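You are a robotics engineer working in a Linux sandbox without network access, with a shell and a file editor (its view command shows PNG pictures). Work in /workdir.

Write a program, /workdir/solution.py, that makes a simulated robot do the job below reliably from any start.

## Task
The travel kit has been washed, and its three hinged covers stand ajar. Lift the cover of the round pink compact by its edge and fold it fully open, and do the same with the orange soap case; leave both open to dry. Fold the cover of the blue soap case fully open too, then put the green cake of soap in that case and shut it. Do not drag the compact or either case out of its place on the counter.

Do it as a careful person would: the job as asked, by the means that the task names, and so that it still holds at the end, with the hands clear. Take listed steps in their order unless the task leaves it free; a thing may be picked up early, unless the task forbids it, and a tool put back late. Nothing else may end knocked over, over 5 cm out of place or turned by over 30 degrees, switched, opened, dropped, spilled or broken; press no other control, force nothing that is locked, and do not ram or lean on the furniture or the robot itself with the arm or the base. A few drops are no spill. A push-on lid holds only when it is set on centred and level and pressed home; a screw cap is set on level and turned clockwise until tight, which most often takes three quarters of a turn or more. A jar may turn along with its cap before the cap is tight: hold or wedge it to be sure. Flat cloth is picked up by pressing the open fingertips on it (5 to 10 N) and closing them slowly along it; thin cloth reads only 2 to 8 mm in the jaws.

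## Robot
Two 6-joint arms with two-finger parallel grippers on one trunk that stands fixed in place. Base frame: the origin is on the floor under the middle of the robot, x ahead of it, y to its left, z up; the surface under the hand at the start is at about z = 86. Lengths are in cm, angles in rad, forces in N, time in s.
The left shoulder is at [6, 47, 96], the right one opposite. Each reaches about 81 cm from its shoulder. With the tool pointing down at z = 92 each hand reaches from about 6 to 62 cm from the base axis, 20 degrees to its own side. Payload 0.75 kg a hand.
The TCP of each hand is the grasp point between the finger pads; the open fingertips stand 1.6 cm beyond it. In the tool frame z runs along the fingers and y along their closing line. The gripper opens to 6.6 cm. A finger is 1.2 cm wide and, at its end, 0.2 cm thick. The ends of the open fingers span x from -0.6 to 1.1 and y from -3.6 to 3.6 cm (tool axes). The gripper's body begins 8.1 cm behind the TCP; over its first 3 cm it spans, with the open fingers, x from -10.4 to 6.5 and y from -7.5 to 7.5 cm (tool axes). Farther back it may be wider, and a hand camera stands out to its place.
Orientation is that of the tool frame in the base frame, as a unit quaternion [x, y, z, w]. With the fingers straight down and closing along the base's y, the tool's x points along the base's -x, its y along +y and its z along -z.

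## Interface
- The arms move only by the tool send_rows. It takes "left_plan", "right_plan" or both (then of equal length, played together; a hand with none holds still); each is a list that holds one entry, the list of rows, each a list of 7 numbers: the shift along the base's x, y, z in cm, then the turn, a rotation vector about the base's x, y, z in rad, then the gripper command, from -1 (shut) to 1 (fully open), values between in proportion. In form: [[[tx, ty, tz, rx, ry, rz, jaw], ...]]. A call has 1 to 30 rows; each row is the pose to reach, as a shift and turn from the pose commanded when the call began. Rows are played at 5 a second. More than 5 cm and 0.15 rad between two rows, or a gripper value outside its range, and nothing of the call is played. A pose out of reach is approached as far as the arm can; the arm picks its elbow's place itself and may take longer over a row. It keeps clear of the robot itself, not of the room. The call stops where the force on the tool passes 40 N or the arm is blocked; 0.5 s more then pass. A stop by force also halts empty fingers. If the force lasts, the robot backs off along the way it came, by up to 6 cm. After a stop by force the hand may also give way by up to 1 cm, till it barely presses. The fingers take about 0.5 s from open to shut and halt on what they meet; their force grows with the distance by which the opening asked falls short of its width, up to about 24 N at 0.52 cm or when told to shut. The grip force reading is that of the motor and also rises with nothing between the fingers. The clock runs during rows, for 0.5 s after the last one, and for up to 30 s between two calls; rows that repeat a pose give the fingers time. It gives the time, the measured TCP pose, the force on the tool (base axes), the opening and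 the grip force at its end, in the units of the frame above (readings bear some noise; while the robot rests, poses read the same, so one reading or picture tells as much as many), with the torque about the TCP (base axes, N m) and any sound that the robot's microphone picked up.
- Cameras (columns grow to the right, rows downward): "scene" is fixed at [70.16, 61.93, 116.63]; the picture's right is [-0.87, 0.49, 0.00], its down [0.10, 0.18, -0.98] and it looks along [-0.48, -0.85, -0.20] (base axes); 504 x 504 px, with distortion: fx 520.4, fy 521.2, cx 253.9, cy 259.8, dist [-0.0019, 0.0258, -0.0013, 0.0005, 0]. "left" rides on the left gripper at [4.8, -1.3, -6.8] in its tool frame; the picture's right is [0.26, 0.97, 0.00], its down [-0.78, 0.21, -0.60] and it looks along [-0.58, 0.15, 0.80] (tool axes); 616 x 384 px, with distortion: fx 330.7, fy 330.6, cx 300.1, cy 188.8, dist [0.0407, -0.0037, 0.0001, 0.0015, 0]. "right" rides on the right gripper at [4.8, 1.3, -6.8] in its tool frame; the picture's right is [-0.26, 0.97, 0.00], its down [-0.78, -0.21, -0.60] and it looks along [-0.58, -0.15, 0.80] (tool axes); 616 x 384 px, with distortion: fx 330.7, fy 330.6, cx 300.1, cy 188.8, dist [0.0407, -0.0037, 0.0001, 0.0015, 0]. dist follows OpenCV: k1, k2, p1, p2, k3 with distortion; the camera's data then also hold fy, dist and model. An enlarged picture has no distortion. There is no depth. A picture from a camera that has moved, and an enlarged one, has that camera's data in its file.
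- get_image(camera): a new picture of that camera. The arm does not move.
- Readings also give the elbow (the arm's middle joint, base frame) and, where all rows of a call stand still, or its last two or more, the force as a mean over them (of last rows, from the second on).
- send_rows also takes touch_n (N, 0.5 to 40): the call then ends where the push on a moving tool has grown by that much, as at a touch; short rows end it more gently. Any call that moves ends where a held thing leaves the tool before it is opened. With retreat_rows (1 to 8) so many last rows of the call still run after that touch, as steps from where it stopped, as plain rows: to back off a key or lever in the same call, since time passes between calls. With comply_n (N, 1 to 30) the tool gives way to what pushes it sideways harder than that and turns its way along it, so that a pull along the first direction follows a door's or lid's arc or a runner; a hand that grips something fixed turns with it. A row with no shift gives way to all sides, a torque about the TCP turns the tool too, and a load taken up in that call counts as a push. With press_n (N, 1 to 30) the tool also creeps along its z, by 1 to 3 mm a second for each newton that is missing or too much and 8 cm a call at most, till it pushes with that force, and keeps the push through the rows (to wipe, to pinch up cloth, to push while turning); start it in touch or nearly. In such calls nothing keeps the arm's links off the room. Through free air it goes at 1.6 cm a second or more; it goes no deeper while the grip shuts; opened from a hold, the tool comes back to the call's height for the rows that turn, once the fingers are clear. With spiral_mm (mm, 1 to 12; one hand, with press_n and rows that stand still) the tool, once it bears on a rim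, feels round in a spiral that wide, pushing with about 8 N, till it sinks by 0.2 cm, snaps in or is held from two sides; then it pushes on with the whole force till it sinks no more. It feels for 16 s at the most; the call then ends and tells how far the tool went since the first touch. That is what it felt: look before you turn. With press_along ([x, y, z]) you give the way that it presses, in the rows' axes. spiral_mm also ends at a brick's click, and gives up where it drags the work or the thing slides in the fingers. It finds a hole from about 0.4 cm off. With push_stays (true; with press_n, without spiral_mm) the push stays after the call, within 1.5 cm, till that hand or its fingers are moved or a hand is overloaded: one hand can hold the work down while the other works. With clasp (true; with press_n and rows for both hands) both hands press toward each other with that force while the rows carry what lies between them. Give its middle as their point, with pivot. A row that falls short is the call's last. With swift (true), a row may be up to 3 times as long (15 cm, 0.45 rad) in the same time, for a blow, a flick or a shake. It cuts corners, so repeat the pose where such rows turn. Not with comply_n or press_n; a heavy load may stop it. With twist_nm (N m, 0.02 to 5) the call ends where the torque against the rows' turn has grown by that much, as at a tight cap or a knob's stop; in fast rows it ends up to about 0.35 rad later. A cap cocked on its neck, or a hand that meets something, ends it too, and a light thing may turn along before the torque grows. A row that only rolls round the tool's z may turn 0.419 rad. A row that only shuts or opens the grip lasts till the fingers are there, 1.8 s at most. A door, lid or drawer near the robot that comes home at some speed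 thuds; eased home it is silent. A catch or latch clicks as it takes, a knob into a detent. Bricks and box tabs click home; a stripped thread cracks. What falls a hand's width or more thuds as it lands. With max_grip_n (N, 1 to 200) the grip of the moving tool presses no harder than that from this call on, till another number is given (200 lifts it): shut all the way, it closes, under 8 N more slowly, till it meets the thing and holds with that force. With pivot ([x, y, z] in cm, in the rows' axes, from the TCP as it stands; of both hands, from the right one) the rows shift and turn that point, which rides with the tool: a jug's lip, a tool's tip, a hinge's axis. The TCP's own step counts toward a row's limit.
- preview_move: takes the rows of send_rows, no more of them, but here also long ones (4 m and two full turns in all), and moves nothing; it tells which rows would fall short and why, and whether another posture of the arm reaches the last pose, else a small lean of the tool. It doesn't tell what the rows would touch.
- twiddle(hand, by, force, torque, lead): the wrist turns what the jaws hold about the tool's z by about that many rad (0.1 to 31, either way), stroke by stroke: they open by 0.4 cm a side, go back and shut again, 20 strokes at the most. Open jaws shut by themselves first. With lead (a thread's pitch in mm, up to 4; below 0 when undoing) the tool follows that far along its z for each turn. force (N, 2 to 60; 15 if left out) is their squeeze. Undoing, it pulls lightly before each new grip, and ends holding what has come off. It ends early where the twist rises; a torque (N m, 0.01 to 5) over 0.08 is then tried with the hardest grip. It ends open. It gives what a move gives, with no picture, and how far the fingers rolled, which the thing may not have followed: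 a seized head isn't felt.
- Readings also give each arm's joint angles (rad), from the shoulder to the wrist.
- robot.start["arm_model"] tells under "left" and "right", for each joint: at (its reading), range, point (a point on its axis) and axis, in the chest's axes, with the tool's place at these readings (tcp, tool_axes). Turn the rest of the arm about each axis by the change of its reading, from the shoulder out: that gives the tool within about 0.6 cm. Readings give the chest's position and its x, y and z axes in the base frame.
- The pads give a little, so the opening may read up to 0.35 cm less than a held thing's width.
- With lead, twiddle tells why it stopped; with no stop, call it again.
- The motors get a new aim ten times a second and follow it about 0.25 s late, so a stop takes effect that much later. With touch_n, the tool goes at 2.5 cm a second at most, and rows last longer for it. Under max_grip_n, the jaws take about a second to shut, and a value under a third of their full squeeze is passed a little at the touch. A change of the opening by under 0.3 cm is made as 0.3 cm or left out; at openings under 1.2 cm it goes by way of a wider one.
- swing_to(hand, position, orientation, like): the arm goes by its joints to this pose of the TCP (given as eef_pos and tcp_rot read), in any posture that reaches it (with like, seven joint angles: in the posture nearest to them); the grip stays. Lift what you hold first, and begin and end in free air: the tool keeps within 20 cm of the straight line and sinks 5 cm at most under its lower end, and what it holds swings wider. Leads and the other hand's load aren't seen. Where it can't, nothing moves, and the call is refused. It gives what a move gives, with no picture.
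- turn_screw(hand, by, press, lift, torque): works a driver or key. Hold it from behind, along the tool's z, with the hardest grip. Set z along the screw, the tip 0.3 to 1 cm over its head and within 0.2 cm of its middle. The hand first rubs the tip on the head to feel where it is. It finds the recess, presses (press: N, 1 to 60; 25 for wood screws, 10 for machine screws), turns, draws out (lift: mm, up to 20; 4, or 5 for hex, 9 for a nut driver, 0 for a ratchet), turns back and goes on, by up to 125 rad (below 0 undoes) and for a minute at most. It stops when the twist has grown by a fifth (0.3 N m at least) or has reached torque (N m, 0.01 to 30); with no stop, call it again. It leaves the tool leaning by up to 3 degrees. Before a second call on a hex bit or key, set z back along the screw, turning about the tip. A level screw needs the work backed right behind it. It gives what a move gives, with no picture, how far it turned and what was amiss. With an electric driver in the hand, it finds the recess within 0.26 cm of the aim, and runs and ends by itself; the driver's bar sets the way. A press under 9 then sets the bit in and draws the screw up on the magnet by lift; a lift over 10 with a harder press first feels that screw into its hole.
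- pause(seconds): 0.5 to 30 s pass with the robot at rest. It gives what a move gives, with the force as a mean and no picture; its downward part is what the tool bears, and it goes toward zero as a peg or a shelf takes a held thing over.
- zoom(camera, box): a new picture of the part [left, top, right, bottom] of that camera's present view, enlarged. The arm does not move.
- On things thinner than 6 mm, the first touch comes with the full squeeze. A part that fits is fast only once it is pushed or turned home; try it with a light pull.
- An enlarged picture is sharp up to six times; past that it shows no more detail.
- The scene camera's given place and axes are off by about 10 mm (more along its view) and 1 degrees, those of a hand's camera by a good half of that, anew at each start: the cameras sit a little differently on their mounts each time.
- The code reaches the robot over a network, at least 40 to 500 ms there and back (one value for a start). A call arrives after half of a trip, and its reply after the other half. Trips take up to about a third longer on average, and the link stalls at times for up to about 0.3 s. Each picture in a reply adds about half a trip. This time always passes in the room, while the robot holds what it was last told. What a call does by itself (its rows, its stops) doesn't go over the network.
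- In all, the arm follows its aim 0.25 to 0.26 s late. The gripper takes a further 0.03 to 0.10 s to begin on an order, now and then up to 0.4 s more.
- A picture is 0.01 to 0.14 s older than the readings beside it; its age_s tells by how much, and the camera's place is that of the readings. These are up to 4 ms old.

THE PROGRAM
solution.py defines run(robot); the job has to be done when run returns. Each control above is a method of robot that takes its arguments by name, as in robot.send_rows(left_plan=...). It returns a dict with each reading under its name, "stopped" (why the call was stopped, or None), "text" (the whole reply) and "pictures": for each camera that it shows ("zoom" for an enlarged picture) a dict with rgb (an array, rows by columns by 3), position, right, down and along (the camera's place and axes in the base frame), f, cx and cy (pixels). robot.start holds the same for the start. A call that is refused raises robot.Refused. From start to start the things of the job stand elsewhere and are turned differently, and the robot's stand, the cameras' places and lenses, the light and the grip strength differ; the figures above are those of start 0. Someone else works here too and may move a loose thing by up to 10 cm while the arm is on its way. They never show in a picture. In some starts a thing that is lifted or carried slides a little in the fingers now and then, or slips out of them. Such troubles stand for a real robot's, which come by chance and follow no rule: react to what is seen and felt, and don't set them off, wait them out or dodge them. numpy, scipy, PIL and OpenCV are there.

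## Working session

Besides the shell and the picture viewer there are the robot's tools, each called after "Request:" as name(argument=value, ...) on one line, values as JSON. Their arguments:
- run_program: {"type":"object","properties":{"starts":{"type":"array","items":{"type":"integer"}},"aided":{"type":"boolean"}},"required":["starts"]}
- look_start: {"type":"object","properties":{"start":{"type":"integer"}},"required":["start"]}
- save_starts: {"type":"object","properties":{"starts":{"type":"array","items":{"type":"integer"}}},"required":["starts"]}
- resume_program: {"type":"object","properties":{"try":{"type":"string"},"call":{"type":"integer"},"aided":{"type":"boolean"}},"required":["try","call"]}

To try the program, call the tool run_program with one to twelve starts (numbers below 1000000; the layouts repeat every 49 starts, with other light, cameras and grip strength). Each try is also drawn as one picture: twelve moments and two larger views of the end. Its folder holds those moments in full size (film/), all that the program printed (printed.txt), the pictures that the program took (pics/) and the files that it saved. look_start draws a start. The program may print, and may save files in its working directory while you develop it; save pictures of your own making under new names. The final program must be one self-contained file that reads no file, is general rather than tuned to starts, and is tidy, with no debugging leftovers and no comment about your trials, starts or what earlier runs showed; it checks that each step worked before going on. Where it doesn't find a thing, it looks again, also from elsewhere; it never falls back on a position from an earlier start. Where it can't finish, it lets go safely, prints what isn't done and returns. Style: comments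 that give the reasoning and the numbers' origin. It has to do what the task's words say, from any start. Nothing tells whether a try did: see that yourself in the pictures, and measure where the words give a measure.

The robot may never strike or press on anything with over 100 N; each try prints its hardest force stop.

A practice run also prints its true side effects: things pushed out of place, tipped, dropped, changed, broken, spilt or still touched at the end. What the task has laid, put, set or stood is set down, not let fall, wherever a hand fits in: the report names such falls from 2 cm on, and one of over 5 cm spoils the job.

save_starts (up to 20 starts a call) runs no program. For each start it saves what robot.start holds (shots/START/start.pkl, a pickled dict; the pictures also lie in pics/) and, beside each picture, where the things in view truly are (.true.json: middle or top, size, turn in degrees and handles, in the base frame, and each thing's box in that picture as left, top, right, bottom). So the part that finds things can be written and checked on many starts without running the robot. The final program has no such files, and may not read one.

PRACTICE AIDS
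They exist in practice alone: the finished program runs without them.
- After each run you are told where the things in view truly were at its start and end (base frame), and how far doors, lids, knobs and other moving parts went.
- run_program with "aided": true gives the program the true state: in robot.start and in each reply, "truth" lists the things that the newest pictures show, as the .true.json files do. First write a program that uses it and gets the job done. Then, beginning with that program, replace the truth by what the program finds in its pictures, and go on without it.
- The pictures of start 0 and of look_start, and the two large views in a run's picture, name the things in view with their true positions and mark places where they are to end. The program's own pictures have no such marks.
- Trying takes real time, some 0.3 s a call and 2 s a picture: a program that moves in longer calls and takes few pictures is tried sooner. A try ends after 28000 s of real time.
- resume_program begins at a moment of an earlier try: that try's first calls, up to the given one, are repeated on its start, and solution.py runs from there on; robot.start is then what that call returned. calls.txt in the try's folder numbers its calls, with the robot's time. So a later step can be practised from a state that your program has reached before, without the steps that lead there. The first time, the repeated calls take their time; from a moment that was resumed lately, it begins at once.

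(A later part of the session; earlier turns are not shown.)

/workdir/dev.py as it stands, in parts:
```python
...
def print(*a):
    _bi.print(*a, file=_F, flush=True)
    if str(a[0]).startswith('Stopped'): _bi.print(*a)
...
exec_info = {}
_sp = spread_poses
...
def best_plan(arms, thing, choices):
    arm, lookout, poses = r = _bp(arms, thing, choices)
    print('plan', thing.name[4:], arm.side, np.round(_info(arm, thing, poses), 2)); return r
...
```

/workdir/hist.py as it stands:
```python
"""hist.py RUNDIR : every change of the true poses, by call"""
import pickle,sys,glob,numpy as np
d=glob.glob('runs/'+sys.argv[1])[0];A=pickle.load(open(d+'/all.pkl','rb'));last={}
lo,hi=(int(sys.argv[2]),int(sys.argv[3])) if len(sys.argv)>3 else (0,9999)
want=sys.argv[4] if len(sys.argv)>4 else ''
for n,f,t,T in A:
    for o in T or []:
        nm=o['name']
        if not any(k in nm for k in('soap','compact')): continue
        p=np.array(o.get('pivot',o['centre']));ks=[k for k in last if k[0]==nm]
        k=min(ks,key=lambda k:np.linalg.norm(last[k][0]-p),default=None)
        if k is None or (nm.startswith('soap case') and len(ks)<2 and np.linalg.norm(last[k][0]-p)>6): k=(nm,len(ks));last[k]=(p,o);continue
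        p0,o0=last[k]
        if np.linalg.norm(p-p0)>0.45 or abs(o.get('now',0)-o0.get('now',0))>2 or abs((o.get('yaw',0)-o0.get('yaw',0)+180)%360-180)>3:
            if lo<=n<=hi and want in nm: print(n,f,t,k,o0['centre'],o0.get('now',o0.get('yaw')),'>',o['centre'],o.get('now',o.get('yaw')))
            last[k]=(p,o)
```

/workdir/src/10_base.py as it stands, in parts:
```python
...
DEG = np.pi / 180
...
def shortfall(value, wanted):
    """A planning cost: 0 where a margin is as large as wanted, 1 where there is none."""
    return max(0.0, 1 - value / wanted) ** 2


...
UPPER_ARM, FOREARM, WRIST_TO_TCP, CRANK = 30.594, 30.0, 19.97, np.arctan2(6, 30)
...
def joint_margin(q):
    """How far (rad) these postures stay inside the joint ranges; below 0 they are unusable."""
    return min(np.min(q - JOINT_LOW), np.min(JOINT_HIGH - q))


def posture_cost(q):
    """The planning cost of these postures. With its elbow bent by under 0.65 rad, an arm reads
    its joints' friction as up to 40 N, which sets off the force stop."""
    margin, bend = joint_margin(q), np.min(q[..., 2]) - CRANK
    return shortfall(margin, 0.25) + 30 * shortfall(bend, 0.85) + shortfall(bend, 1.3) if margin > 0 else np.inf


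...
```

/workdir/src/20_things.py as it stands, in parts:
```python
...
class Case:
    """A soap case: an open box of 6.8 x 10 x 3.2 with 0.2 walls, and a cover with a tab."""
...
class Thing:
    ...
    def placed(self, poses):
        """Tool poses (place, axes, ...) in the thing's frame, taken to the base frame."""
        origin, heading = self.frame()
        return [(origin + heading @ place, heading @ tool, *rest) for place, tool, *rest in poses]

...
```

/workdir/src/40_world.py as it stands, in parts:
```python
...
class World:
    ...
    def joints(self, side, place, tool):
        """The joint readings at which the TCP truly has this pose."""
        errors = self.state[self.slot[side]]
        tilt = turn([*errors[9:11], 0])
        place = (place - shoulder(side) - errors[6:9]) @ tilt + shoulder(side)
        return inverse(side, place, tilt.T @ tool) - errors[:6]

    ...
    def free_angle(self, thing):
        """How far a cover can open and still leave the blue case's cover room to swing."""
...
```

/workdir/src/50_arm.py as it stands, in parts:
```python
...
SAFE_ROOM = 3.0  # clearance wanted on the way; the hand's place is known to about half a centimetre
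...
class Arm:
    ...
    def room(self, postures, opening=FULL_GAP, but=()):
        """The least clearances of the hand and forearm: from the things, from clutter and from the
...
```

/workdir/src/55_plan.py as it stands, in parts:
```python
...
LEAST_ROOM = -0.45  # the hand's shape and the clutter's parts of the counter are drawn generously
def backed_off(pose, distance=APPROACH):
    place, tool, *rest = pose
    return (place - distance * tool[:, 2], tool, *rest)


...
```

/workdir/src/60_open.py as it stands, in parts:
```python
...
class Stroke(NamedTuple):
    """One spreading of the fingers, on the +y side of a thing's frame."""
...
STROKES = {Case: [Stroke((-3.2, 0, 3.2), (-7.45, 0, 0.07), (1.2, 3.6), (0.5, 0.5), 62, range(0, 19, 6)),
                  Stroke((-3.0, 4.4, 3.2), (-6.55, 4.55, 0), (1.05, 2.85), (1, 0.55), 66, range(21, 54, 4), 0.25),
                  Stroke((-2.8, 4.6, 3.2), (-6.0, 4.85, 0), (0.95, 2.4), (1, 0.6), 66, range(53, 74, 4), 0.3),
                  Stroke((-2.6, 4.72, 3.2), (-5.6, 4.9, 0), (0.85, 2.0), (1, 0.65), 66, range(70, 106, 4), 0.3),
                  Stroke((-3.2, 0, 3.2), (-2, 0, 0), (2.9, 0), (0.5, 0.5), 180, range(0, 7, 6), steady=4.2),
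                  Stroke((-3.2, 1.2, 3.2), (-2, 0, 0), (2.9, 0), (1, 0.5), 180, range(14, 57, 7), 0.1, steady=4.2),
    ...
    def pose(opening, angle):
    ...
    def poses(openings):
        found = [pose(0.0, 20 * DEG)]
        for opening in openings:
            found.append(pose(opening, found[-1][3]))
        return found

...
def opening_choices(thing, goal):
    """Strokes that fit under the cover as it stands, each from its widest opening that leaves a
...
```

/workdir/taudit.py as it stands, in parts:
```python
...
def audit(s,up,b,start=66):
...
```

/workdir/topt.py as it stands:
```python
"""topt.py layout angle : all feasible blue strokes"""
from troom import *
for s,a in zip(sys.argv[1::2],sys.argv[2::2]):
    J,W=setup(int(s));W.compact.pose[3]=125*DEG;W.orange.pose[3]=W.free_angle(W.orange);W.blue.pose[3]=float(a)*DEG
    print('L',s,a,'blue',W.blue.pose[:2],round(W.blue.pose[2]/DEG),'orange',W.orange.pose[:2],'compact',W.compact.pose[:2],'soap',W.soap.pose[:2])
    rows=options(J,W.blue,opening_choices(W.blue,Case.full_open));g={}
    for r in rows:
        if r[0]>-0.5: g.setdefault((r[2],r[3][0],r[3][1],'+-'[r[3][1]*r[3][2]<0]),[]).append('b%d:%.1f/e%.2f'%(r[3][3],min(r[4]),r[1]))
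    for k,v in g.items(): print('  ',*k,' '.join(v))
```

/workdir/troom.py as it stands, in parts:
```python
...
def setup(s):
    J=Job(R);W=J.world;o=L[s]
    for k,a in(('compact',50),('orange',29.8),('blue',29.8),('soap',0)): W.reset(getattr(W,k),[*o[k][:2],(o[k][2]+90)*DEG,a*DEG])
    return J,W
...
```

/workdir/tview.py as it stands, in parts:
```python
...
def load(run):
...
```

```bash
cd /workdir && cat troom.py taudit.py; cat ts6.py; timeout 300 python topt.py 48 30 20 30 33 30 43 30 40 30; cat runs/050_start279/calls.txt | tr '\n' ';' | cut -c1500-4200
```

```text
"""best attainable room from things per layout and stroke"""
import pickle,sys,time,glob
exec(''.join(open(f).read() for f in sorted(glob.glob('src/*.py'))))
_d=open('dev.py').read();exec(_d[_d.index('exec_info = {}'):_d.index('_bp = best_plan')])
np.set_printoptions(precision=2,suppress=True,linewidth=200)
L=pickle.load(open('layouts.pkl','rb'))
class R: start=pickle.load(open('shots/0/start.pkl','rb'))
def options(J,th,choices):
    rows=[]
    for (c,poses),arm in product(choices,J.arms):
        info=exec_info[id(poses[1][0])]
        P=np.array([arm.joints(p,t) for p,t,_,_ in th.placed(poses)]);jerk=np.abs(np.diff(P[1:-1],axis=0)).max()
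        if joint_margin(P)<0 or jerk>0.8: continue
        r=np.min([arm.room([P[k]],poses[k][2],[th]) for k in (0,1,-1,-2,*range(2,len(P)-2,3))],0)
        if min(r[1:])>LEAST_ROOM: rows.append((r[0],P[:,2].min()-CRANK,arm.side[0],info,r))
    return rows
def setup(s):
    J=Job(R);W=J.world;o=L[s]
    for k,a in(('compact',50),('orange',29.8),('blue',29.8),('soap',0)): W.reset(getattr(W,k),[*o[k][:2],(o[k][2]+90)*DEG,a*DEG])
    return J,W
if __name__=='__main__':
  print(len(HAND_BODY))
  for s in [int(a) for a in sys.argv[1:]] or range(49):
    J,W=setup(s);line=''
    for th,angs in ((W.compact,[50]),(W.orange,[29.8,60]),(W.blue,[29.8,60])):
        goal=th.shape.full_open if th is W.blue else W.free_angle(th)
        for a in angs:
            th.pose[3]=a*DEG;rows=options(J,th,opening_choices(th,goal))
            b=[max([r for r in rows if r[1]>lim],key=lambda r:r[0],default=None) for lim in (0.65,0.4,0)]
            if b[0] is None or b[0][0]<1.2: line+=' | %s%d '%(th.name[4],a)+' '.join('-' if r is None else '%.1f(%s%d b%d)'%(r[0],r[2],r[3][0],r[3][3]) for r in b)
        th.pose[3]=goal
    if line: print(s,line,flush=True)
from troom import *
from troom import _sp
TIPP=finger_points(np.arange(0,0.31,0.1),11);FIN=finger_points(np.arange(0,6,0.1),9)
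def audit(s,up,b,start=66):
    P=_sp(Case,s,1,up,b*DEG)
    def slit(place,tool,opening,angle):
        f=np.vstack(both_fingers(FINGER,opening))@tool.T+place
        return from_cover(Case,f,start*DEG).min() if angle<start*DEG else 0.0
    while len(P)>3 and slit(*P[1])>0.45: P=P[1:]
    lo=lambda F,p,t,op:both_fingers(F,op)[up>0]@t.T+p
    hi=lambda F,p,t,op:both_fingers(F,op)[up<0]@t.T+p
    tip=[Case.base_distance(lo(TIPP,p,t,op)).min() for p,t,op,a in P]
    pen=min(Case.base_distance(lo(FIN,p,t,op)).min() for p,t,op,a in P)
    p,t,op,a=P[0]
    # entry: tip along the way in, 0.15 higher
    ent=min(Case.base_distance(lo(TIPP,p-k*t[:,2]+0.15*UP,t,op)).min() for k in np.arange(0,2.5,0.1))
    inside=4.8-lo(TIPP,p,t,op)[:,1].max()
    ub=min(Case.base_distance(hi(FIN,p,t,op)).min() for p,t,op,a in P)
    rail=min((HAND_BODY@t.T+p)[:,2].min() for p,t,op,a in P)
    return dict(op0=P[0][2],slit=slit(*P[0]),tip0=tip[0],tip=min(tip),ent=ent,inside=inside,pen=pen,ub=ub,rail=rail,op1=P[-1][2],end=P[-1][3]/DEG,el=np.degrees(np.arcsin(-P[0][1][2,2])))
if __name__=='__main__':
  for i,s in enumerate(STROKES[Case]):
    if i>5:
      for b in s.bearings:
        print('S%d b%d'%(i,b),' '.join('%s %.2f'%kv for kv in audit(s,1,b).items()))
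from taudit import *
from troom import _sp
keep=[k for f in sys.argv[1].split(',') for k in pickle.load(open(f,'rb'))]
for s in [int(a) for a in sys.argv[2:]]:
    J,W=setup(s);th=W.blue;W.compact.pose[3]=125*DEG;W.orange.pose[3]=W.free_angle(W.orange);th.pose[3]=68*DEG;rows=[]
    for st,b,a in keep:
        st=Stroke(*st)
        for flank,up,arm in product((1,-1),(1,-1),J.arms):
            poses=_sp(Case,st,flank,up,b*DEG);poses=[p for p in poses if p[2]>=a['op0']-0.01]
            p,t,_,an=poses[-1];poses=[backed_off(poses[0]),poses[0],poses[len(poses)//2],poses[-1],backed_off((p,t,0.0,an))]
            P=np.array([arm.joints(p,t) for p,t,_,_ in th.placed(poses)])
            if joint_margin(P)<0.02 or np.abs(np.diff(P[1:-1],axis=0)).max()>2.5: continue
            r=np.min([arm.room([q],p[2],[th]) for q,p in zip(P,poses)],0)
            if min(r)>LEAST_ROOM: rows.append((posture_cost(P)+3*shortfall(min(r),SAFE_ROOM)+20*shortfall(r[0],1.2),arm.side[0],'+-'[flank*up<0],st.held[0],st.lifted[0],st.backs,st.across,b,r,P[:,2].min()-CRANK,a))
    rows.sort(key=lambda r:r[0]);print('L',s)
    for r in rows[:10]: print('  %.1f'%r[0],*r[1:9],'e%.2f'%r[9],' '.join('%s %.2f'%(k,r[10][k]) for k in ('op0','slit','tip','ent','ub','op1')),flush=True)
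L 48 30 blue [58.2 10.1] 159 orange [41.6 23. ] compact [ 51.6 -10. ] soap [40.9 -6.7]
   r 3 1 + b94:-0.3/e0.32 b98:-0.3/e0.46 b102:-0.3/e0.55
L 20 30 blue [52.6 -8.1] 221 orange [40.5 13. ] compact [ 50.5 -20. ] soap [ 39.4 -12.9]
   l 1 -1 + b45:-0.1/e0.35 b49:-0.2/e0.49 b53:0.0/e0.60
   l 2 -1 + b53:-0.3/e0.65 b57:-0.1/e0.73 b61:-0.1/e0.81 b73:-0.5/e0.98
L 33 30 blue [57.  -8.6] 162 orange [39.5 13. ] compact [ 49.5 -20. ] soap [ 31.5 -13.2]
   r 2 1 + b61:0.2/e0.41 b65:-0.1/e0.55 b69:-0.3/e0.66 b73:-0.3/e0.76
   r 2 1 - b57:0.2/e0.26 b61:0.0/e0.45 b65:-0.2/e0.58 b69:-0.2/e0.68 b73:-0.2/e0.78
   r 3 1 + b70:-0.2/e0.69 b74:-0.3/e0.78 b78:-0.3/e0.86 b90:-0.4/e1.05 b94:-0.3/e1.10 b98:-0.4/e1.15
   r 3 1 - b70:-0.2/e0.71 b74:-0.2/e0.80 b90:-0.4/e1.06 b94:-0.3/e1.11
L 43 30 blue [52.9 12.4] 155 orange [35.  23.8] compact [45.  -9.2] soap [34.9  7.7]
   r 2 1 + b73:1.1/e0.25
   r 3 1 + b74:0.7/e0.34 b78:0.8/e0.48 b82:0.1/e0.58 b86:-0.3/e0.66 b90:-0.2/e0.73 b94:-0.3/e0.80 b98:-0.3/e0.85
L 40 30 blue [54.4  3.1] 132 orange [38.6 18. ] compact [ 48.6 -15. ] soap [ 33.5 -11.1]
   r 1 1 + b29:0.3/e0.25 b33:-0.2/e0.43 b37:-0.3/e0.56 b41:-0.3/e0.66 b45:-0.3/e0.75 b49:-0.3/e0.82 b53:-0.3/e0.89
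   r 1 1 - b33:-0.3/e0.47 b37:-0.3/e0.59 b41:-0.3/e0.68
   r 2 1 + b53:-0.3/e0.93 b57:-0.3/e0.99 b61:-0.3/e1.04 b65:-0.3/e1.09 b69:-0.3/e1.13 b73:0.0/e1.17
   r 2 1 - b53:-0.3/e0.94 b57:-0.3/e1.00 b61:-0.3/e1.05 b65:-0.3/e1.10 b69:-0.2/e1.14
   r 3 1 + b70:-0.2/e1.15 b74:0.1/e1.19
 167.5 s send_rows;76 169.6 s send_rows;77 171.9 s send_rows;78 172.2 s get_image;79 175.5 s send_rows;80 175.9 s get_image;81 177.9 s send_rows;82 180.2 s send_rows;83 180.5 s get_image;84 182.2 s send_rows;85 183.9 s send_rows;86 185.2 s send_rows;87 186.4 s send_rows;88 190.9 s send_rows;89 193.9 s send_rows;90 195.6 s send_rows;91 197.2 s send_rows;92 198.7 s send_rows;93 200.9 s send_rows;94 202.6 s send_rows;95 204.9 s send_rows;96 207.1 s send_rows;97 207.5 s get_image;98 214.0 s send_rows;99 214.4 s get_image;100 216.5 s send_rows;101 220.0 s send_rows;102 220.3 s get_image;103 222.0 s send_rows;104 223.3 s send_rows;105 225.0 s send_rows;106 226.4 s send_rows;107 227.7 s send_rows;108 233.4 s send_rows;109 236.2 s send_rows;110 237.9 s send_rows;111 239.5 s send_rows;112 241.2 s send_rows;113 242.8 s send_rows;114 244.5 s send_rows;115 248.2 s send_rows;116 250.1 s send_rows;117 250.4 s get_image;118 254.5 s send_rows;119 254.9 s get_image;120 256.8 s send_rows;121 259.2 s send_rows;122 259.6 s get_image;123 261.3 s send_rows;124 263.1 s send_rows;125 264.6 s send_rows;126 265.9 s send_rows;127 271.1 s send_rows;128 274.3 s send_rows;129 275.9 s send_rows;130 277.6 s send_rows;131 279.0 s send_rows;132 280.8 s send_rows;133 282.5 s send_rows;134 285.0 s send_rows;135 286.9 s send_rows;136 287.2 s get_image;137 291.4 s send_rows;138 291.7 s get_image;139 296.6 s send_rows;140 299.0 s send_rows;141 299.4 s get_image;142 301.8 s send_rows;143 302.2 s get_image;144 303.9 s send_rows;145 305.1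 s send_rows;146 306.9 s send_rows;147 309.2 s send_rows;148 310.9 s send_rows;149 315.3 s send_rows;150 317.4 s send_rows;151 317.7 s get_image;152 319.9 s send_rows;153 321.5 s send_rows;154 323.8 s send_rows;155 325.4 s send_rows;156 326.9 s send_rows;157 328.5 s send_rows;158 330.0 s send_rows;159 332.2 s send_rows;160 334.1 s send_rows;161 334.4 s get_image;162 350.0 s send_rows;163 350.4 s get_image;164 352.9 s send_rows;165 353.2 s get_image;166 355.1 s send_rows;167 359.6 s send_rows;168 361.8 s send_rows;169 363.2 s send_rows;170 364.9 s send_rows;171 366.8 s send_rows;172 367.1 s get_image;173 380.2 s send_rows;174 380.5 s get_image;175 382.6 s send_rows;176 385.3 s send_rows;177 385.6 s get_image;178 388.6 s send_rows;179 390.8 s send_rows;180 391.2 s get_image;181 393.3 s send_rows;182 396.0 s send_rows;183 396.3 s get_image;184 398.2 s send_rows;185 402.7 s send_rows;186 403.7 s send_rows;187 405.6 s send_rows;188 407.4 s send_rows;189 409.1 s send_rows;190 411.8 s send_rows;191 413.7 s send_rows;192 414.0 s get_image;193 419.0 s send_rows;194 420.1 s send_rows;195 424.6 s send_rows;196 427.5 s send_rows;197 427.8 s get_image;198 432.6 s send_rows;
```

```bash
cd /workdir && python hist.py 049_start244 80 110 | head -50; python hist.py 049_start234 | grep -i stud | head; ls runs/049_start244 runs/049_start244/film
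```

```text
90 send_rows 179.9 ('compact lid', 0) [57.1, -9.8, 89.7] 125.0 > [58.2, -9.5, 88.9] 125.0
90 send_rows 179.9 ('powder compact', 0) [51.2, -10.1, 86.5] -86.0 > [51.8, -10.0, 87.4] -85.0
92 send_rows 182.5 ('powder compact', 0) [51.8, -10.0, 87.4] -85.0 > [52.0, -9.9, 87.9] -86.0
94 send_rows 189.0 ('compact lid', 0) [58.2, -9.5, 88.9] 125.0 > [57.1, -10.5, 90.1] 124.5
94 send_rows 189.0 ('soap case lid', 0) [57.5, 10.4, 91.5] 29.8 > [56.6, 10.7, 92.3] 49.7
94 send_rows 189.0 ('powder compact', 0) [52.0, -9.9, 87.9] -86.0 > [51.4, -9.5, 86.8] -98.0
95 send_rows 191.2 ('soap case lid', 0) [56.6, 10.7, 92.3] 49.7 > [56.2, 10.8, 92.5] 59.1
96 send_rows 192.6 ('soap case lid', 0) [56.2, 10.8, 92.5] 59.1 > [55.9, 10.8, 92.6] 63.9
97 send_rows 194.0 ('soap case lid', 0) [55.9, 10.8, 92.6] 63.9 > [55.6, 10.9, 92.7] 69.0
100 send_rows 198.2 ('compact lid', 0) [57.1, -10.5, 90.1] 124.5 > [55.9, -13.4, 89.8] 125.0
100 send_rows 198.2 ('powder compact', 0) [51.4, -9.5, 86.8] -98.0 > [50.9, -10.6, 86.5] -120.0
runs/049_start244:
all.pkl
calls.txt
dev.log
film
film.png
log.pkl
ov08_pink.jpg
ov09_pink.jpg
ov10_pink.jpg
ov11_orange.jpg
ov12_orange.jpg
ov13_orange.jpg
ov14_orange.jpg
ov15_orange.jpg
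ov16_orange.jpg
ov17_blue.jpg
ov18_blue.jpg
ov19_blue.jpg
ov20_blue.jpg
ov21_blue.jpg
ov22_blue.jpg
ov23_soap.jpg
ov24_soap.jpg
ov25_hand.jpg
ov26_soap.jpg
ov27_soap.jpg
ov28_soap.jpg
ov29_blue.jpg
ov30_soap.jpg
ov31_soap.jpg
ov32_hand.jpg
ov33_blue.jpg
ov34_blue.jpg
ov35_blue.jpg
ov36_blue.jpg
ov37_blue.jpg
ov38_blue.jpg
ov39_blue.jpg
ov40_pink.jpg
ov41_pink.jpg
ov42_pink.jpg
ov43_pink.jpg
ov44_orange.jpg
pics
printed.txt
snap.pkl
solution.py

runs/049_start244/film:
00_0s.png
01_27s.png
02_63s.png
03_86s.png
04_110s.png
05_140s.png
06_166s.png
07_218s.png
08_268s.png
09_336s.png
10_399s.png
11_479s.png
```

```bash
cd /workdir && cat > tearly.py <<'EOF'
"""cost and room of each stroke in the listed order, and with the blue cover's first stroke done beforehand"""
from troom import *
def plan(J,th,goal):
    try: arm,lk,poses=best_plan(J.arms,th,opening_choices(th,goal))
    except GiveUp: return None,'NONE'
    P=np.array([arm.joints(p,t) for p,t,_,_ in th.placed(poses)])
    r=np.min([arm.room([P[k]],poses[k][2],[th]) for k in range(len(P))],0)
    i=exec_info[id(poses[1][0])]
    return min(poses[-1][3],goal),'%s S%d b%d room %.1f/%.1f/%.1f e%.2f'%(arm.side[0],i[0],i[3],*r,P[:,2].min()-CRANK)
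for s in [int(a) for a in sys.argv[1:]]:
    J,W=setup(s);W.compact.pose[3]=125*DEG;W.orange.pose[3]=W.free_angle(W.orange)
    late=plan(J,W.blue,Case.full_open)[1]
    J,W=setup(s);a,early=plan(J,W.blue,Case.full_open)
    out='L%d blue1 late: %s | early: %s'%(s,late,early)
    if a:
        W.blue.pose[3]=a
        for th in (W.compact,W.orange,W.blue):
            goal=th.shape.full_open if th is W.blue else W.free_angle(th)
            for _ in range(2):
                if th.pose[3]<goal-8*DEG:
                    a,t=plan(J,th,goal);out+='\n      %s: %s'%(th.name[4:10],t)
                    th.pose[3]=a or goal
            th.pose[3]=goal
    print(out,flush=True)
EOF
(timeout 560 python tearly.py 48 20 33 > /tmp/e1.txt 2>&1 &) ; timeout 560 python tearly.py 40 43 29 38 > /tmp/e2.txt 2>&1; sleep 5; cat /tmp/e1.txt /tmp/e2.txt
```

```text
L48 blue1 late: r S3 b102 room -0.3/4.8/-0.2 e0.55 | early: r S3 b102 room -0.3/4.8/-0.2 e0.55
      pink c: r S0 b62 room 5.4/2.8/2.5 e1.21
      orange: l S0 b12 room 14.9/18.1/3.1 e1.91
      orange: l S4 b6 room 11.2/16.9/2.8 e1.71
      blue c: r S8 b110 room 0.6/5.4/1.5 e0.52
L20 blue1 late: l S1 b53 room 0.0/7.2/2.6 e0.60 | early: l S2 b61 room 2.1/7.6/2.2 e0.81
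      pink c: r S0 b56 room 6.2/3.2/2.5 e1.44
      orange: l S0 b6 room 14.2/12.4/3.1 e1.64
      orange: l S4 b0 room 12.3/15.7/2.8 e1.48
      blue c: l S10 b61 room 1.6/9.3/3.8 e0.75
L33 blue1 late: r S2 b61 room 0.2/0.7/2.2 e0.41 | early: r S2 b73 room 2.6/0.4/1.6 e0.76
      pink c: r S0 b56 room 7.4/3.2/2.5 e1.49
      orange: l S0 b6 room 13.0/11.5/3.1 e1.66
      orange: l S4 b0 room 14.0/14.8/2.8 e1.51
      blue c: r S6 b47 room 0.3/2.6/4.0 e0.35
L40 blue1 late: r S3 b74 room 0.1/8.1/1.4 e1.19 | early: r S1 b53 room 1.0/7.0/2.6 e0.89
      pink c: r S0 b62 room 9.2/2.8/2.5 e1.45
      orange: l S0 b12 room 15.4/12.7/3.1 e1.80
      orange: l S4 b6 room 13.0/15.6/2.8 e1.63
      blue c: r S7 b68 room 3.1/11.0/3.3 e0.93
L43 blue1 late: r S3 b78 room 0.8/6.8/1.2 e0.48 | early: r S3 b86 room 1.1/6.9/0.8 e0.66
      pink c: r S0 b62 room 15.8/2.8/2.5 e1.49
      orange: l S0 b12 room 9.2/13.9/3.1 e2.05
      orange: l S4 b6 room 8.3/16.9/2.8 e1.89
      blue c: l S8 b110 room 3.9/2.3/1.5 e0.69
L29 blue1 late: r S0 b0 room 3.9/8.7/3.1 e0.90 | early: r S0 b0 room 3.9/8.7/3.1 e0.90
      pink c: r S0 b56 room 10.8/3.2/2.5 e1.51
      orange: l S0 b6 room 7.6/11.1/3.1 e1.67
      orange: l S4 b6 room 5.2/13.6/3.3 e1.57
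      blue c: r S5 b28 room 0.9/14.2/3.3 e0.33
L38 blue1 late: l S3 b102 room 1.5/4.5/-0.4 e0.38 | early: r S1 b45 room 0.9/7.4/2.9 e0.74
      pink c: r S0 b62 room 9.4/2.8/2.5 e1.58
      orange: l S0 b12 room 12.2/10.8/3.1 e1.91
      orange: l S4 b6 room 11.8/13.9/2.8 e1.76
      blue c: r S7 b68 room 1.7/10.4/4.1 e1.18
```

```bash
cd /workdir && cat > ta1.py <<'EOF'
from taudit import *
for i,s in enumerate(STROKES[Case][:4]):
    for b in s.bearings:
        print('S%d b%d'%(i,b),' '.join('%s %.2f'%kv for kv in audit(s,1,b,29.8).items()))
EOF
timeout 200 python ta1.py
cat > tearly2.py <<'EOF'
from troom import *
def plan(J,th,goal):
    try: arm,lk,poses=best_plan(J.arms,th,opening_choices(th,goal))
    except GiveUp: return 'NONE'
    P=np.array([arm.joints(p,t) for p,t,_,_ in th.placed(poses)])
    r=np.min([arm.room([P[k]],poses[k][2],[th]) for k in range(len(P))],0)
    i=exec_info[id(poses[1][0])]
    return 'c%.1f %s S%d b%d room %.1f/%.1f/%.1f e%.2f'%(posture_cost(P)+3*shortfall(min(r),SAFE_ROOM)+20*shortfall(r[0],1.2),arm.side[0],i[0],i[3],*r,P[:,2].min()-CRANK)
for s in range(49):
    J,W=setup(s);W.compact.pose[3]=125*DEG;W.orange.pose[3]=W.free_angle(W.orange)
    late=plan(J,W.blue,Case.full_open)
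    if late=='NONE' or float(late.split()[0][1:])>2:
        J,W=setup(s);print('L%d late: %s | early: %s'%(s,late,plan(J,W.blue,Case.full_open)),flush=True)
EOF
timeout 500 python tearly2.py
```

```text
S0 b0 op0 0.00 slit 0.31 tip0 0.93 tip 0.93 ent 0.38 inside 4.15 pen -0.02 ub 0.60 rail 3.62 op1 4.46 end 61.99 el 42.78
S0 b6 op0 0.00 slit 0.31 tip0 0.90 tip 0.90 ent 0.39 inside 4.26 pen -0.01 ub 0.57 rail 3.60 op1 4.46 end 61.99 el 42.78
S0 b12 op0 0.00 slit 0.31 tip0 0.83 tip 0.83 ent 0.34 inside 4.37 pen -0.01 ub 0.55 rail 3.56 op1 4.35 end 62.00 el 42.78
S0 b18 op0 0.00 slit 0.25 tip0 0.75 tip 0.75 ent 0.33 inside 4.48 pen -0.03 ub 0.49 rail 3.51 op1 4.24 end 61.99 el 42.80
S1 b21 op0 0.00 slit 0.20 tip0 0.69 tip 0.69 ent 0.39 inside 0.69 pen 0.01 ub 0.37 rail 3.92 op1 4.73 end 66.00 el 46.06
S1 b25 op0 0.00 slit 0.24 tip0 0.74 tip 0.68 ent 0.39 inside 0.74 pen 0.01 ub 0.37 rail 3.85 op1 4.73 end 66.00 el 45.65
S1 b29 op0 0.00 slit 0.30 tip0 0.73 tip 0.60 ent 0.39 inside 0.80 pen 0.01 ub 0.40 rail 3.77 op1 4.73 end 66.00 el 45.21
S1 b33 op0 0.00 slit 0.36 tip0 0.63 tip 0.52 ent 0.40 inside 0.86 pen 0.01 ub 0.44 rail 3.69 op1 4.73 end 66.00 el 44.75
S1 b37 op0 0.00 slit 0.37 tip0 0.53 tip 0.43 ent 0.39 inside 0.91 pen 0.01 ub 0.44 rail 3.60 op1 4.73 end 66.00 el 44.25
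S1 b41 op0 0.00 slit 0.37 tip0 0.43 tip 0.34 ent 0.39 inside 0.96 pen 0.01 ub 0.44 rail 3.50 op1 4.73 end 66.00 el 43.73
S1 b45 op0 0.00 slit 0.38 tip0 0.33 tip 0.29 ent 0.37 inside 1.00 pen 0.01 ub 0.46 rail 3.39 op1 4.73 end 66.00 el 43.19
S1 b49 op0 0.00 slit 0.38 tip0 0.24 tip 0.24 ent 0.33 inside 1.03 pen 0.01 ub 0.48 rail 3.27 op1 4.73 end 65.94 el 42.62
S1 b53 op0 0.00 slit 0.38 tip0 0.21 tip 0.21 ent 0.29 inside 1.07 pen 0.01 ub 0.43 rail 3.14 op1 4.65 end 66.14 el 42.04
S2 b53 op0 0.00 slit 0.36 tip0 0.37 tip 0.36 ent 0.35 inside 0.76 pen 0.00 ub 0.38 rail 3.02 op1 4.67 end 65.99 el 42.06
S2 b57 op0 0.00 slit 0.39 tip0 0.33 tip 0.33 ent 0.35 inside 0.79 pen 0.00 ub 0.39 rail 2.85 op1 4.67 end 65.99 el 41.10
S2 b61 op0 0.00 slit 0.40 tip0 0.31 tip 0.31 ent 0.34 inside 0.82 pen 0.00 ub 0.40 rail 2.68 op1 4.67 end 65.99 el 40.11
S2 b65 op0 0.00 slit 0.41 tip0 0.29 tip 0.29 ent 0.34 inside 0.84 pen 0.00 ub 0.40 rail 2.50 op1 4.67 end 65.99 el 39.11
S2 b69 op0 0.00 slit 0.42 tip0 0.28 tip 0.28 ent 0.33 inside 0.86 pen -0.00 ub 0.41 rail 2.31 op1 4.61 end 66.26 el 38.09
S2 b73 op0 0.00 slit 0.43 tip0 0.24 tip 0.24 ent 0.33 inside 0.88 pen -0.01 ub 0.37 rail 2.11 op1 4.61 end 66.26 el 37.06
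S3 b70 op0 0.00 slit 0.39 tip0 0.37 tip 0.37 ent 0.30 inside 0.64 pen -0.01 ub 0.35 rail 2.13 op1 4.65 end 65.99 el 38.80
S3 b74 op0 0.00 slit 0.41 tip0 0.33 tip 0.33 ent 0.30 inside 0.65 pen -0.01 ub 0.36 rail 1.93 op1 4.65 end 65.99 el 37.59
S3 b78 op0 0.00 slit 0.43 tip0 0.33 tip 0.33 ent 0.30 inside 0.67 pen -0.01 ub 0.37 rail 1.72 op1 4.65 end 65.99 el 36.36
S3 b82 op0 0.00 slit 0.44 tip0 0.31 tip 0.31 ent 0.31 inside 0.68 pen -0.02 ub 0.38 rail 1.50 op1 4.65 end 65.99 el 35.12
S3 b86 op0 0.00 slit 0.45 tip0 0.29 tip 0.29 ent 0.31 inside 0.69 pen -0.02 ub 0.38 rail 1.27 op1 4.65 end 65.99 el 33.86
S3 b90 op0 0.00 slit 0.46 tip0 0.28 tip 0.28 ent 0.32 inside 0.70 pen -0.03 ub 0.39 rail 1.04 op1 4.65 end 65.99 el 32.58
S3 b94 op0 0.00 slit 0.47 tip0 0.27 tip 0.27 ent 0.33 inside 0.70 pen -0.03 ub 0.40 rail 0.80 op1 4.65 end 65.99 el 31.30
S3 b98 op0 0.00 slit 0.48 tip0 0.25 tip 0.25 ent 0.33 inside 0.71 pen -0.03 ub 0.36 rail 0.56 op1 4.48 end 65.98 el 30.00
S3 b102 op0 0.00 slit 0.49 tip0 0.23 tip 0.23 ent 0.32 inside 0.71 pen -0.04 ub 0.37 rail 0.31 op1 4.48 end 65.98 el 28.70
L3 late: c2.2 r S1 b41 room 1.2/7.4/3.0 e0.70 | early: c1.1 r S1 b45 room 1.5/7.5/2.9 e0.79
L17 late: c2.8 l S1 b53 room 1.0/6.7/2.6 e0.70 | early: c0.3 l S2 b61 room 5.6/7.9/2.2 e0.87
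L20 late: c25.4 l S1 b53 room 0.0/7.2/2.6 e0.60 | early: c0.5 l S2 b61 room 2.1/7.6/2.2 e0.81
L22 late: c3.1 l S3 b90 room 2.1/0.6/0.3 e0.74 | early: c3.0 l S3 b94 room 6.6/1.0/0.1 e0.81
L28 late: c4.4 l S3 b90 room 1.4/2.5/0.5 e0.63 | early: c3.2 l S3 b98 room 5.7/3.4/0.1 e0.79
L32 late: c2.4 l S3 b82 room 1.0/11.8/0.8 e2.13 | early: c0.1 l S1 b33 room 2.8/7.2/3.1 e1.04
L33 late: c24.3 r S2 b61 room 0.2/0.7/2.2 e0.41 | early: c2.8 r S2 b73 room 2.6/0.4/1.6 e0.76
L36 late: c2.6 r S3 b94 room 1.1/12.6/0.3 e1.32 | early: c0.0 l S0 b6 room 2.9/9.6/3.1 e1.02
L38 late: c14.3 l S3 b102 room 1.5/4.5/-0.4 e0.38 | early: c3.0 r S1 b45 room 0.9/7.4/2.9 e0.74
L40 late: c19.3 r S3 b74 room 0.1/8.1/1.4 e1.19 | early: c2.3 r S1 b53 room 1.0/7.0/2.6 e0.89
L43 late: c10.6 r S3 b78 room 0.8/6.8/1.2 e0.48 | early: c3.5 r S3 b86 room 1.1/6.9/0.8 e0.66
L47 late: c4.3 l S0 b0 room 0.9/4.4/3.1 e0.69 | early: c0.1 l S0 b12 room 4.9/4.5/3.1 e0.93
L48 late: c38.5 r S3 b102 room -0.3/4.8/-0.2 e0.55 | early: c38.4 r S3 b102 room -0.3/4.8/-0.2 e0.55
```

```bash
cd /workdir; cat > ts8.py <<'EOF'
from taudit import *
part=int(sys.argv[1]);keep=[]
fam=list(product((-2.4,-2.0,-1.6,-1.2),(5.2,5.6,6.0),(0.85,1.1),(1.0,1.3,1.6),(0.65,1)))
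for hx,r,b0,db,ac in fam[part::2]:
    s=Stroke((hx,4.8,3.2),(-r,4.95 if r<5.8 else 4.85,0),(b0,round(b0+db,2)),(1,ac),66,None)
    for b in range(86,135,8):
        a=audit(s,1,b,29.8)
        if a['slit']>0.3 and a['tip']>0.24 and a['ent']>0.28 and a['pen']>-0.04 and a['ub']>0.3 and a['rail']>1.0: keep.append((s,b,a))
print(len(keep))
pickle.dump([(tuple(s),b,a) for s,b,a in keep],open('/tmp/k8_%d.pkl'%part,'wb'))
EOF
(timeout 500 python ts8.py 0 &) ; timeout 500 python ts8.py 1; sleep 8
cat > ts9.py <<'EOF'
from taudit import *
from troom import _sp
keep=[k for f in sys.argv[1].split(',') for k in pickle.load(open(f,'rb'))]
from collections import Counter
print(Counter(b for _,b,_ in keep))
for s in [int(a) for a in sys.argv[3:]]:
    J,W=setup(s);th=W.blue;rows=[]
    if sys.argv[2]=='late': W.compact.pose[3]=125*DEG;W.orange.pose[3]=W.free_angle(W.orange)
    for st,b,a in keep:
        st=Stroke(*st)
        for flank,up,arm in product((1,-1),(1,-1),J.arms):
            poses=_sp(Case,st,flank,up,b*DEG)
            p,t,_,an=poses[-1];poses=[backed_off(poses[0]),poses[0],poses[len(poses)//2],poses[-1],backed_off((p,t,0.0,an))]
            P=np.array([arm.joints(p,t) for p,t,_,_ in th.placed(poses)])
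            if joint_margin(P)<0.02 or np.abs(np.diff(P[1:-1],axis=0)).max()>2.5: continue
            r=np.min([arm.room([q],p[2],[th]) for q,p in zip(P,poses)],0)
            if min(r)>LEAST_ROOM: rows.append((posture_cost(P)+3*shortfall(min(r),SAFE_ROOM)+20*shortfall(r[0],1.2),arm.side[0],flank,'+-'[flank*up<0],st.held[0],st.lifted[0],st.backs,st.across,b,r,P[:,2].min()-CRANK,a))
    rows.sort(key=lambda r:r[0]);print('L',s)
    for r in rows[:14]: print('  %.1f'%r[0],*r[1:10],'e%.2f'%r[10],' '.join('%s %.2f'%(k,r[11][k]) for k in ('slit','tip','ent','ub','op1','el')),flush=True)
EOF
timeout 300 python ts9.py /tmp/k8_0.pkl,/tmp/k8_1.pkl late 48
```

```text
0Traceback (most recent call last):
  File "/workdir/ts8.py", line 7, in <module>
    a=audit(s,1,b,29.8)
  File "/workdir/taudit.py", line 5, in audit
    P=_sp(Case,s,1,up,b*DEG)
  File "<string>", line 1154, in spread_poses
    raise ValueError(
        f"Number of samples, {num}, must be non-negative."
    )
ValueError: Number of samples, -2, must be non-negative.
Traceback (most recent call last):
  File "/workdir/ts9.py", line 3, in <module>
    keep=[k for f in sys.argv[1].split(',') for k in pickle.load(open(f,'rb'))]
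                                                                 ~~~~^^^^^^^^
FileNotFoundError: [Errno 2] No such file or directory: '/tmp/k8_0.pkl'
```

```bash
cd /workdir && cat > ts8.py <<'EOF'
from taudit import *
part=int(sys.argv[1]);keep=[];allr=[]
fam=list(product((-2.6,-2.3,-2.0,-1.7,-1.3),(5.2,5.6,6.0),(0.85,1.1),(0.9,1.2,1.5),(0.65,1)))
for hx,r,b0,db,ac in fam[part::2] if 0 else fam[part*len(fam)//2:(part+1)*len(fam)//2]:
    s=Stroke((hx,4.75 if hx<-2.5 else 4.8,3.2),(-r,4.95 if r<5.8 else 4.85,0),(b0,round(b0+db,2)),(1,ac),66,None)
    for b in range(86,135,8):
        try: a=audit(s,1,b,29.8)
        except ValueError: continue
        allr.append((tuple(s),b,a))
        if a['slit']>0.3 and a['tip']>0.2 and a['ent']>0.26 and a['pen']>-0.05 and a['ub']>0.28 and a['rail']>0.6: keep.append((s,b,a))
print(len(keep),len(allr))
pickle.dump([(tuple(s),b,a) for s,b,a in keep],open('/tmp/k8_%d.pkl'%part,'wb'));pickle.dump(allr,open('/tmp/a8_%d.pkl'%part,'wb'))
EOF
(timeout 500 python ts8.py 0 &) ; timeout 500 python ts8.py 1; sleep 15;  timeout 200 python ts9.py /tmp/k8_0.pkl,/tmp/k8_1.pkl late 48
```

```text
10 630
1 630
Counter({86: 7, 94: 3, 102: 1})
L 48
  38.6 r 1 + -2.3 -5.2 (0.85, 2.05) (1, 0.65) 102 [-0.29  5.03  0.35] e0.57 slit 0.35 tip 0.37 ent 0.32 ub 0.38 op1 4.11 el 30.89
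  43.7 r 1 + -2.0 -5.2 (0.85, 2.05) (1, 0.65) 94 [-0.3   4.66  0.51] e0.41 slit 0.33 tip 0.42 ent 0.33 ub 0.42 op1 4.05 el 31.80
```

```bash
cd /workdir && cat > ta2.py <<'EOF'
import pickle,numpy as np
A=[k for f in (0,1) for k in pickle.load(open('/tmp/a8_%d.pkl'%f,'rb'))]
lim=dict(slit=0.3,tip=0.2,ent=0.26,pen=-0.05,ub=0.28,rail=0.6)
for b in range(102,135,8):
    rows=[(min((a[k]-v)/(1.5 if k=='rail' else 0.1 if k!='pen' else 0.03) for k,v in lim.items()),s,a) for s,bb,a in A if bb==b]
    rows.sort(key=lambda r:-r[0])
    for m,s,a in rows[:4]: print(b,'%.1f'%m,s[0][0],s[1][0],s[2],s[3],' '.join('%s %.2f'%(k,a[k]) for k in ('slit','tip','ent','pen','ub','rail','el','op1')))
EOF
python ta2.py
cat > tl48.py <<'EOF'
from troom import *
from troom import _sp
J,W=setup(48);th=W.blue
for late in (1,0):
  W.compact.pose[3]=(125 if late else 50)*DEG;W.orange.pose[3]=(130 if late else 29.8)*DEG
  for si,bs in ((3,(86,94,102,110,118,126)),(2,(53,65,73)),):
    for b in bs:
      for flank,up,arm in product((1,-1),(1,-1),J.arms):
        poses=_sp(Case,STROKES[Case][si],flank,up,b*DEG)
        p,t,_,an=poses[-1];poses=[backed_off(poses[0]),poses[0],poses[len(poses)//2],poses[-1],backed_off((p,t,0.0,an))]
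        P=np.array([arm.joints(p,t) for p,t,_,_ in th.placed(poses)])
        if P[:,2].min()-CRANK>0.05 and joint_margin(P)>-0.3:
            r=np.array([arm.room([q],p[2],[th]) for q,p in zip(P,poses)])
            print(late,si,b,arm.side,flank,up,'e%.2f jm%.2f'%(P[:,2].min()-CRANK,joint_margin(P)),r.min(0),r[:,0])
EOF
timeout 200 python tl48.py
```

```text
102 0.1 -2.3 -5.2 (0.85, 2.05) (1, 0.65) slit 0.35 tip 0.37 ent 0.32 pen -0.03 ub 0.38 rail 0.77 el 30.89 op1 4.11
102 -0.1 -2.3 -5.6 (0.85, 2.35) (1, 0.65) slit 0.32 tip 0.19 ent 0.28 pen -0.03 ub 0.29 rail 0.80 el 33.96 op1 4.10
102 -0.1 -2.6 -5.6 (0.85, 2.05) (1, 0.65) slit 0.50 tip 0.23 ent 0.29 pen -0.01 ub 0.36 rail 0.38 el 29.03 op1 4.44
102 -0.2 -2.0 -5.2 (0.85, 2.05) (1, 0.65) slit 0.37 tip 0.39 ent 0.34 pen -0.03 ub 0.44 rail 0.37 el 29.69 op1 3.90
110 -0.1 -2.6 -5.2 (1.1, 2.3) (1, 0.65) slit 0.29 tip 0.32 ent 0.40 pen -0.03 ub 0.45 rail 0.53 el 25.93 op1 4.18
110 -0.3 -2.3 -5.2 (0.85, 2.05) (1, 0.65) slit 0.38 tip 0.34 ent 0.34 pen -0.03 ub 0.41 rail 0.22 el 28.02 op1 4.11
110 -0.3 -2.3 -5.2 (1.1, 2.3) (1, 0.65) slit 0.28 tip 0.36 ent 0.45 pen -0.03 ub 0.48 rail 0.21 el 25.25 op1 3.98
110 -0.3 -2.6 -5.6 (1.1, 2.6) (1, 0.65) slit 0.31 tip 0.17 ent 0.27 pen -0.03 ub 0.26 rail 0.46 el 28.06 op1 4.13
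118 -0.5 -2.6 -5.2 (1.1, 2.3) (1, 0.65) slit 0.36 tip 0.31 ent 0.39 pen -0.03 ub 0.41 rail -0.08 el 22.46 op1 4.00
118 -0.5 -2.6 -5.2 (0.85, 2.05) (1, 0.65) slit 0.40 tip 0.27 ent 0.30 pen -0.02 ub 0.39 rail -0.11 el 25.19 op1 4.34
118 -0.6 -2.6 -5.2 (0.85, 2.35) (1, 0.65) slit 0.24 tip 0.20 ent 0.27 pen -0.02 ub 0.32 rail 0.46 el 28.80 op1 4.04
118 -0.6 -2.3 -5.2 (1.1, 2.3) (1, 0.65) slit 0.32 tip 0.36 ent 0.44 pen -0.03 ub 0.47 rail -0.35 el 22.30 op1 3.78
126 -0.5 -2.6 -5.2 (1.1, 2.6) (1, 0.65) slit 0.25 tip 0.18 ent 0.26 pen -0.03 ub 0.31 rail -0.18 el 22.70 op1 3.76
126 -0.5 -2.6 -5.2 (0.85, 2.35) (1, 0.65) slit 0.28 tip 0.17 ent 0.25 pen -0.03 ub 0.30 rail -0.22 el 25.32 op1 4.04
126 -0.9 -2.6 -5.2 (1.1, 2.3) (1, 0.65) slit 0.39 tip 0.26 ent 0.34 pen -0.04 ub 0.39 rail -0.73 el 18.80 op1 4.00
126 -0.9 -2.6 -5.2 (0.85, 2.05) (1, 0.65) slit 0.47 tip 0.23 ent 0.30 pen -0.03 ub 0.38 rail -0.77 el 21.52 op1 4.34
134 -1.0 -2.6 -5.2 (0.85, 2.35) (1, 0.65) slit 0.22 tip 0.15 ent 0.22 pen -0.05 ub 0.26 rail -0.95 el 21.67 op1 4.10
134 -1.1 -2.6 -5.2 (1.1, 2.6) (1, 0.65) slit 0.19 tip 0.17 ent 0.30 pen -0.04 ub 0.32 rail -0.90 el 19.03 op1 3.76
134 -1.3 -2.6 -5.2 (0.85, 2.35) (1, 1) slit 0.29 tip 0.08 ent 0.22 pen -0.06 ub 0.25 rail -1.39 el 21.76 op1 4.21
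134 -1.3 -2.6 -5.2 (1.1, 2.6) (1, 1) slit 0.23 tip 0.14 ent 0.29 pen -0.04 ub 0.34 rail -1.40 el 19.23 op1 3.98
1 3 94 right 1 1 e0.32 jm0.01 [-0.29  4.02  0.5 ] [-0.22 -0.29 -0.15  0.16 -0.23]
1 3 94 right 1 -1 e0.36 jm-0.08 [-0.3   4.11  0.3 ] [-0.28 -0.24 -0.23  0.03 -0.3 ]
1 3 102 right 1 1 e0.55 jm0.10 [-0.28  4.82  0.04] [-0.28 -0.24 -0.07 -0.06 -0.28]
1 3 102 right 1 -1 e0.57 jm-0.05 [-0.28  4.11 -0.23] [-0.1  -0.28  0.01 -0.19 -0.26]
1 3 110 right 1 1 e0.70 jm0.04 [-0.28  5.36 -0.5 ] [ 0.84 -0.16 -0.11  0.05 -0.28]
1 3 110 right 1 -1 e0.71 jm-0.04 [-0.27  5.02 -0.87] [ 0.31 -0.27 -0.19  0.13 -0.25]
1 3 118 right 1 1 e0.81 jm-0.12 [-0.28  5.53 -1.07] [ 1.49 -0.12 -0.12  0.04 -0.28]
1 3 118 right 1 -1 e0.82 jm-0.13 [-0.35  5.86 -1.55] [ 0.47 -0.05 -0.21 -0.34 -0.35]
1 3 126 right 1 1 e0.86 jm-0.13 [-0.48  5.81 -1.67] [ 0.77  0.71 -0.02 -0.26 -0.48]
1 3 126 right 1 -1 e0.86 jm-0.13 [-1.23  6.6  -2.21] [ 0.85  0.78  0.35 -0.21 -1.23]
0 3 94 right 1 1 e0.32 jm0.01 [-0.23  4.02  0.5 ] [-0.1   1.    0.74  0.45 -0.23]
0 3 94 right 1 -1 e0.36 jm-0.08 [-0.28  4.11  0.3 ] [ 0.71  0.69 -0.19 -0.26 -0.28]
0 3 102 right 1 1 e0.55 jm0.10 [-0.28  4.82  0.04] [ 0.61  1.04  0.43  0.98 -0.28]
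0 3 102 right 1 -1 e0.57 jm-0.05 [-0.29  4.11 -0.23] [ 0.26  0.17 -0.29 -0.19 -0.2 ]
0 3 110 right 1 1 e0.70 jm0.04 [-0.3   5.36 -0.5 ] [-0.3   0.   -0.24  0.02 -0.15]
0 3 110 right 1 -1 e0.71 jm-0.04 [-0.29  5.02 -0.87] [-0.29 -0.13 -0.18 -0.25 -0.24]
0 3 118 right 1 1 e0.81 jm-0.12 [-0.29  5.53 -1.07] [-0.22 -0.13 -0.29 -0.18 -0.29]
0 3 118 right 1 -1 e0.82 jm-0.13 [-0.35  5.86 -1.55] [-0.24 -0.23 -0.2  -0.34 -0.35]
0 3 126 right 1 1 e0.86 jm-0.13 [-0.48  5.81 -1.67] [-0.3  -0.13 -0.29 -0.3  -0.48]
0 3 126 right 1 -1 e0.86 jm-0.13 [-1.23  6.6  -2.21] [-0.29 -0.25 -0.21 -0.17 -1.23]
```

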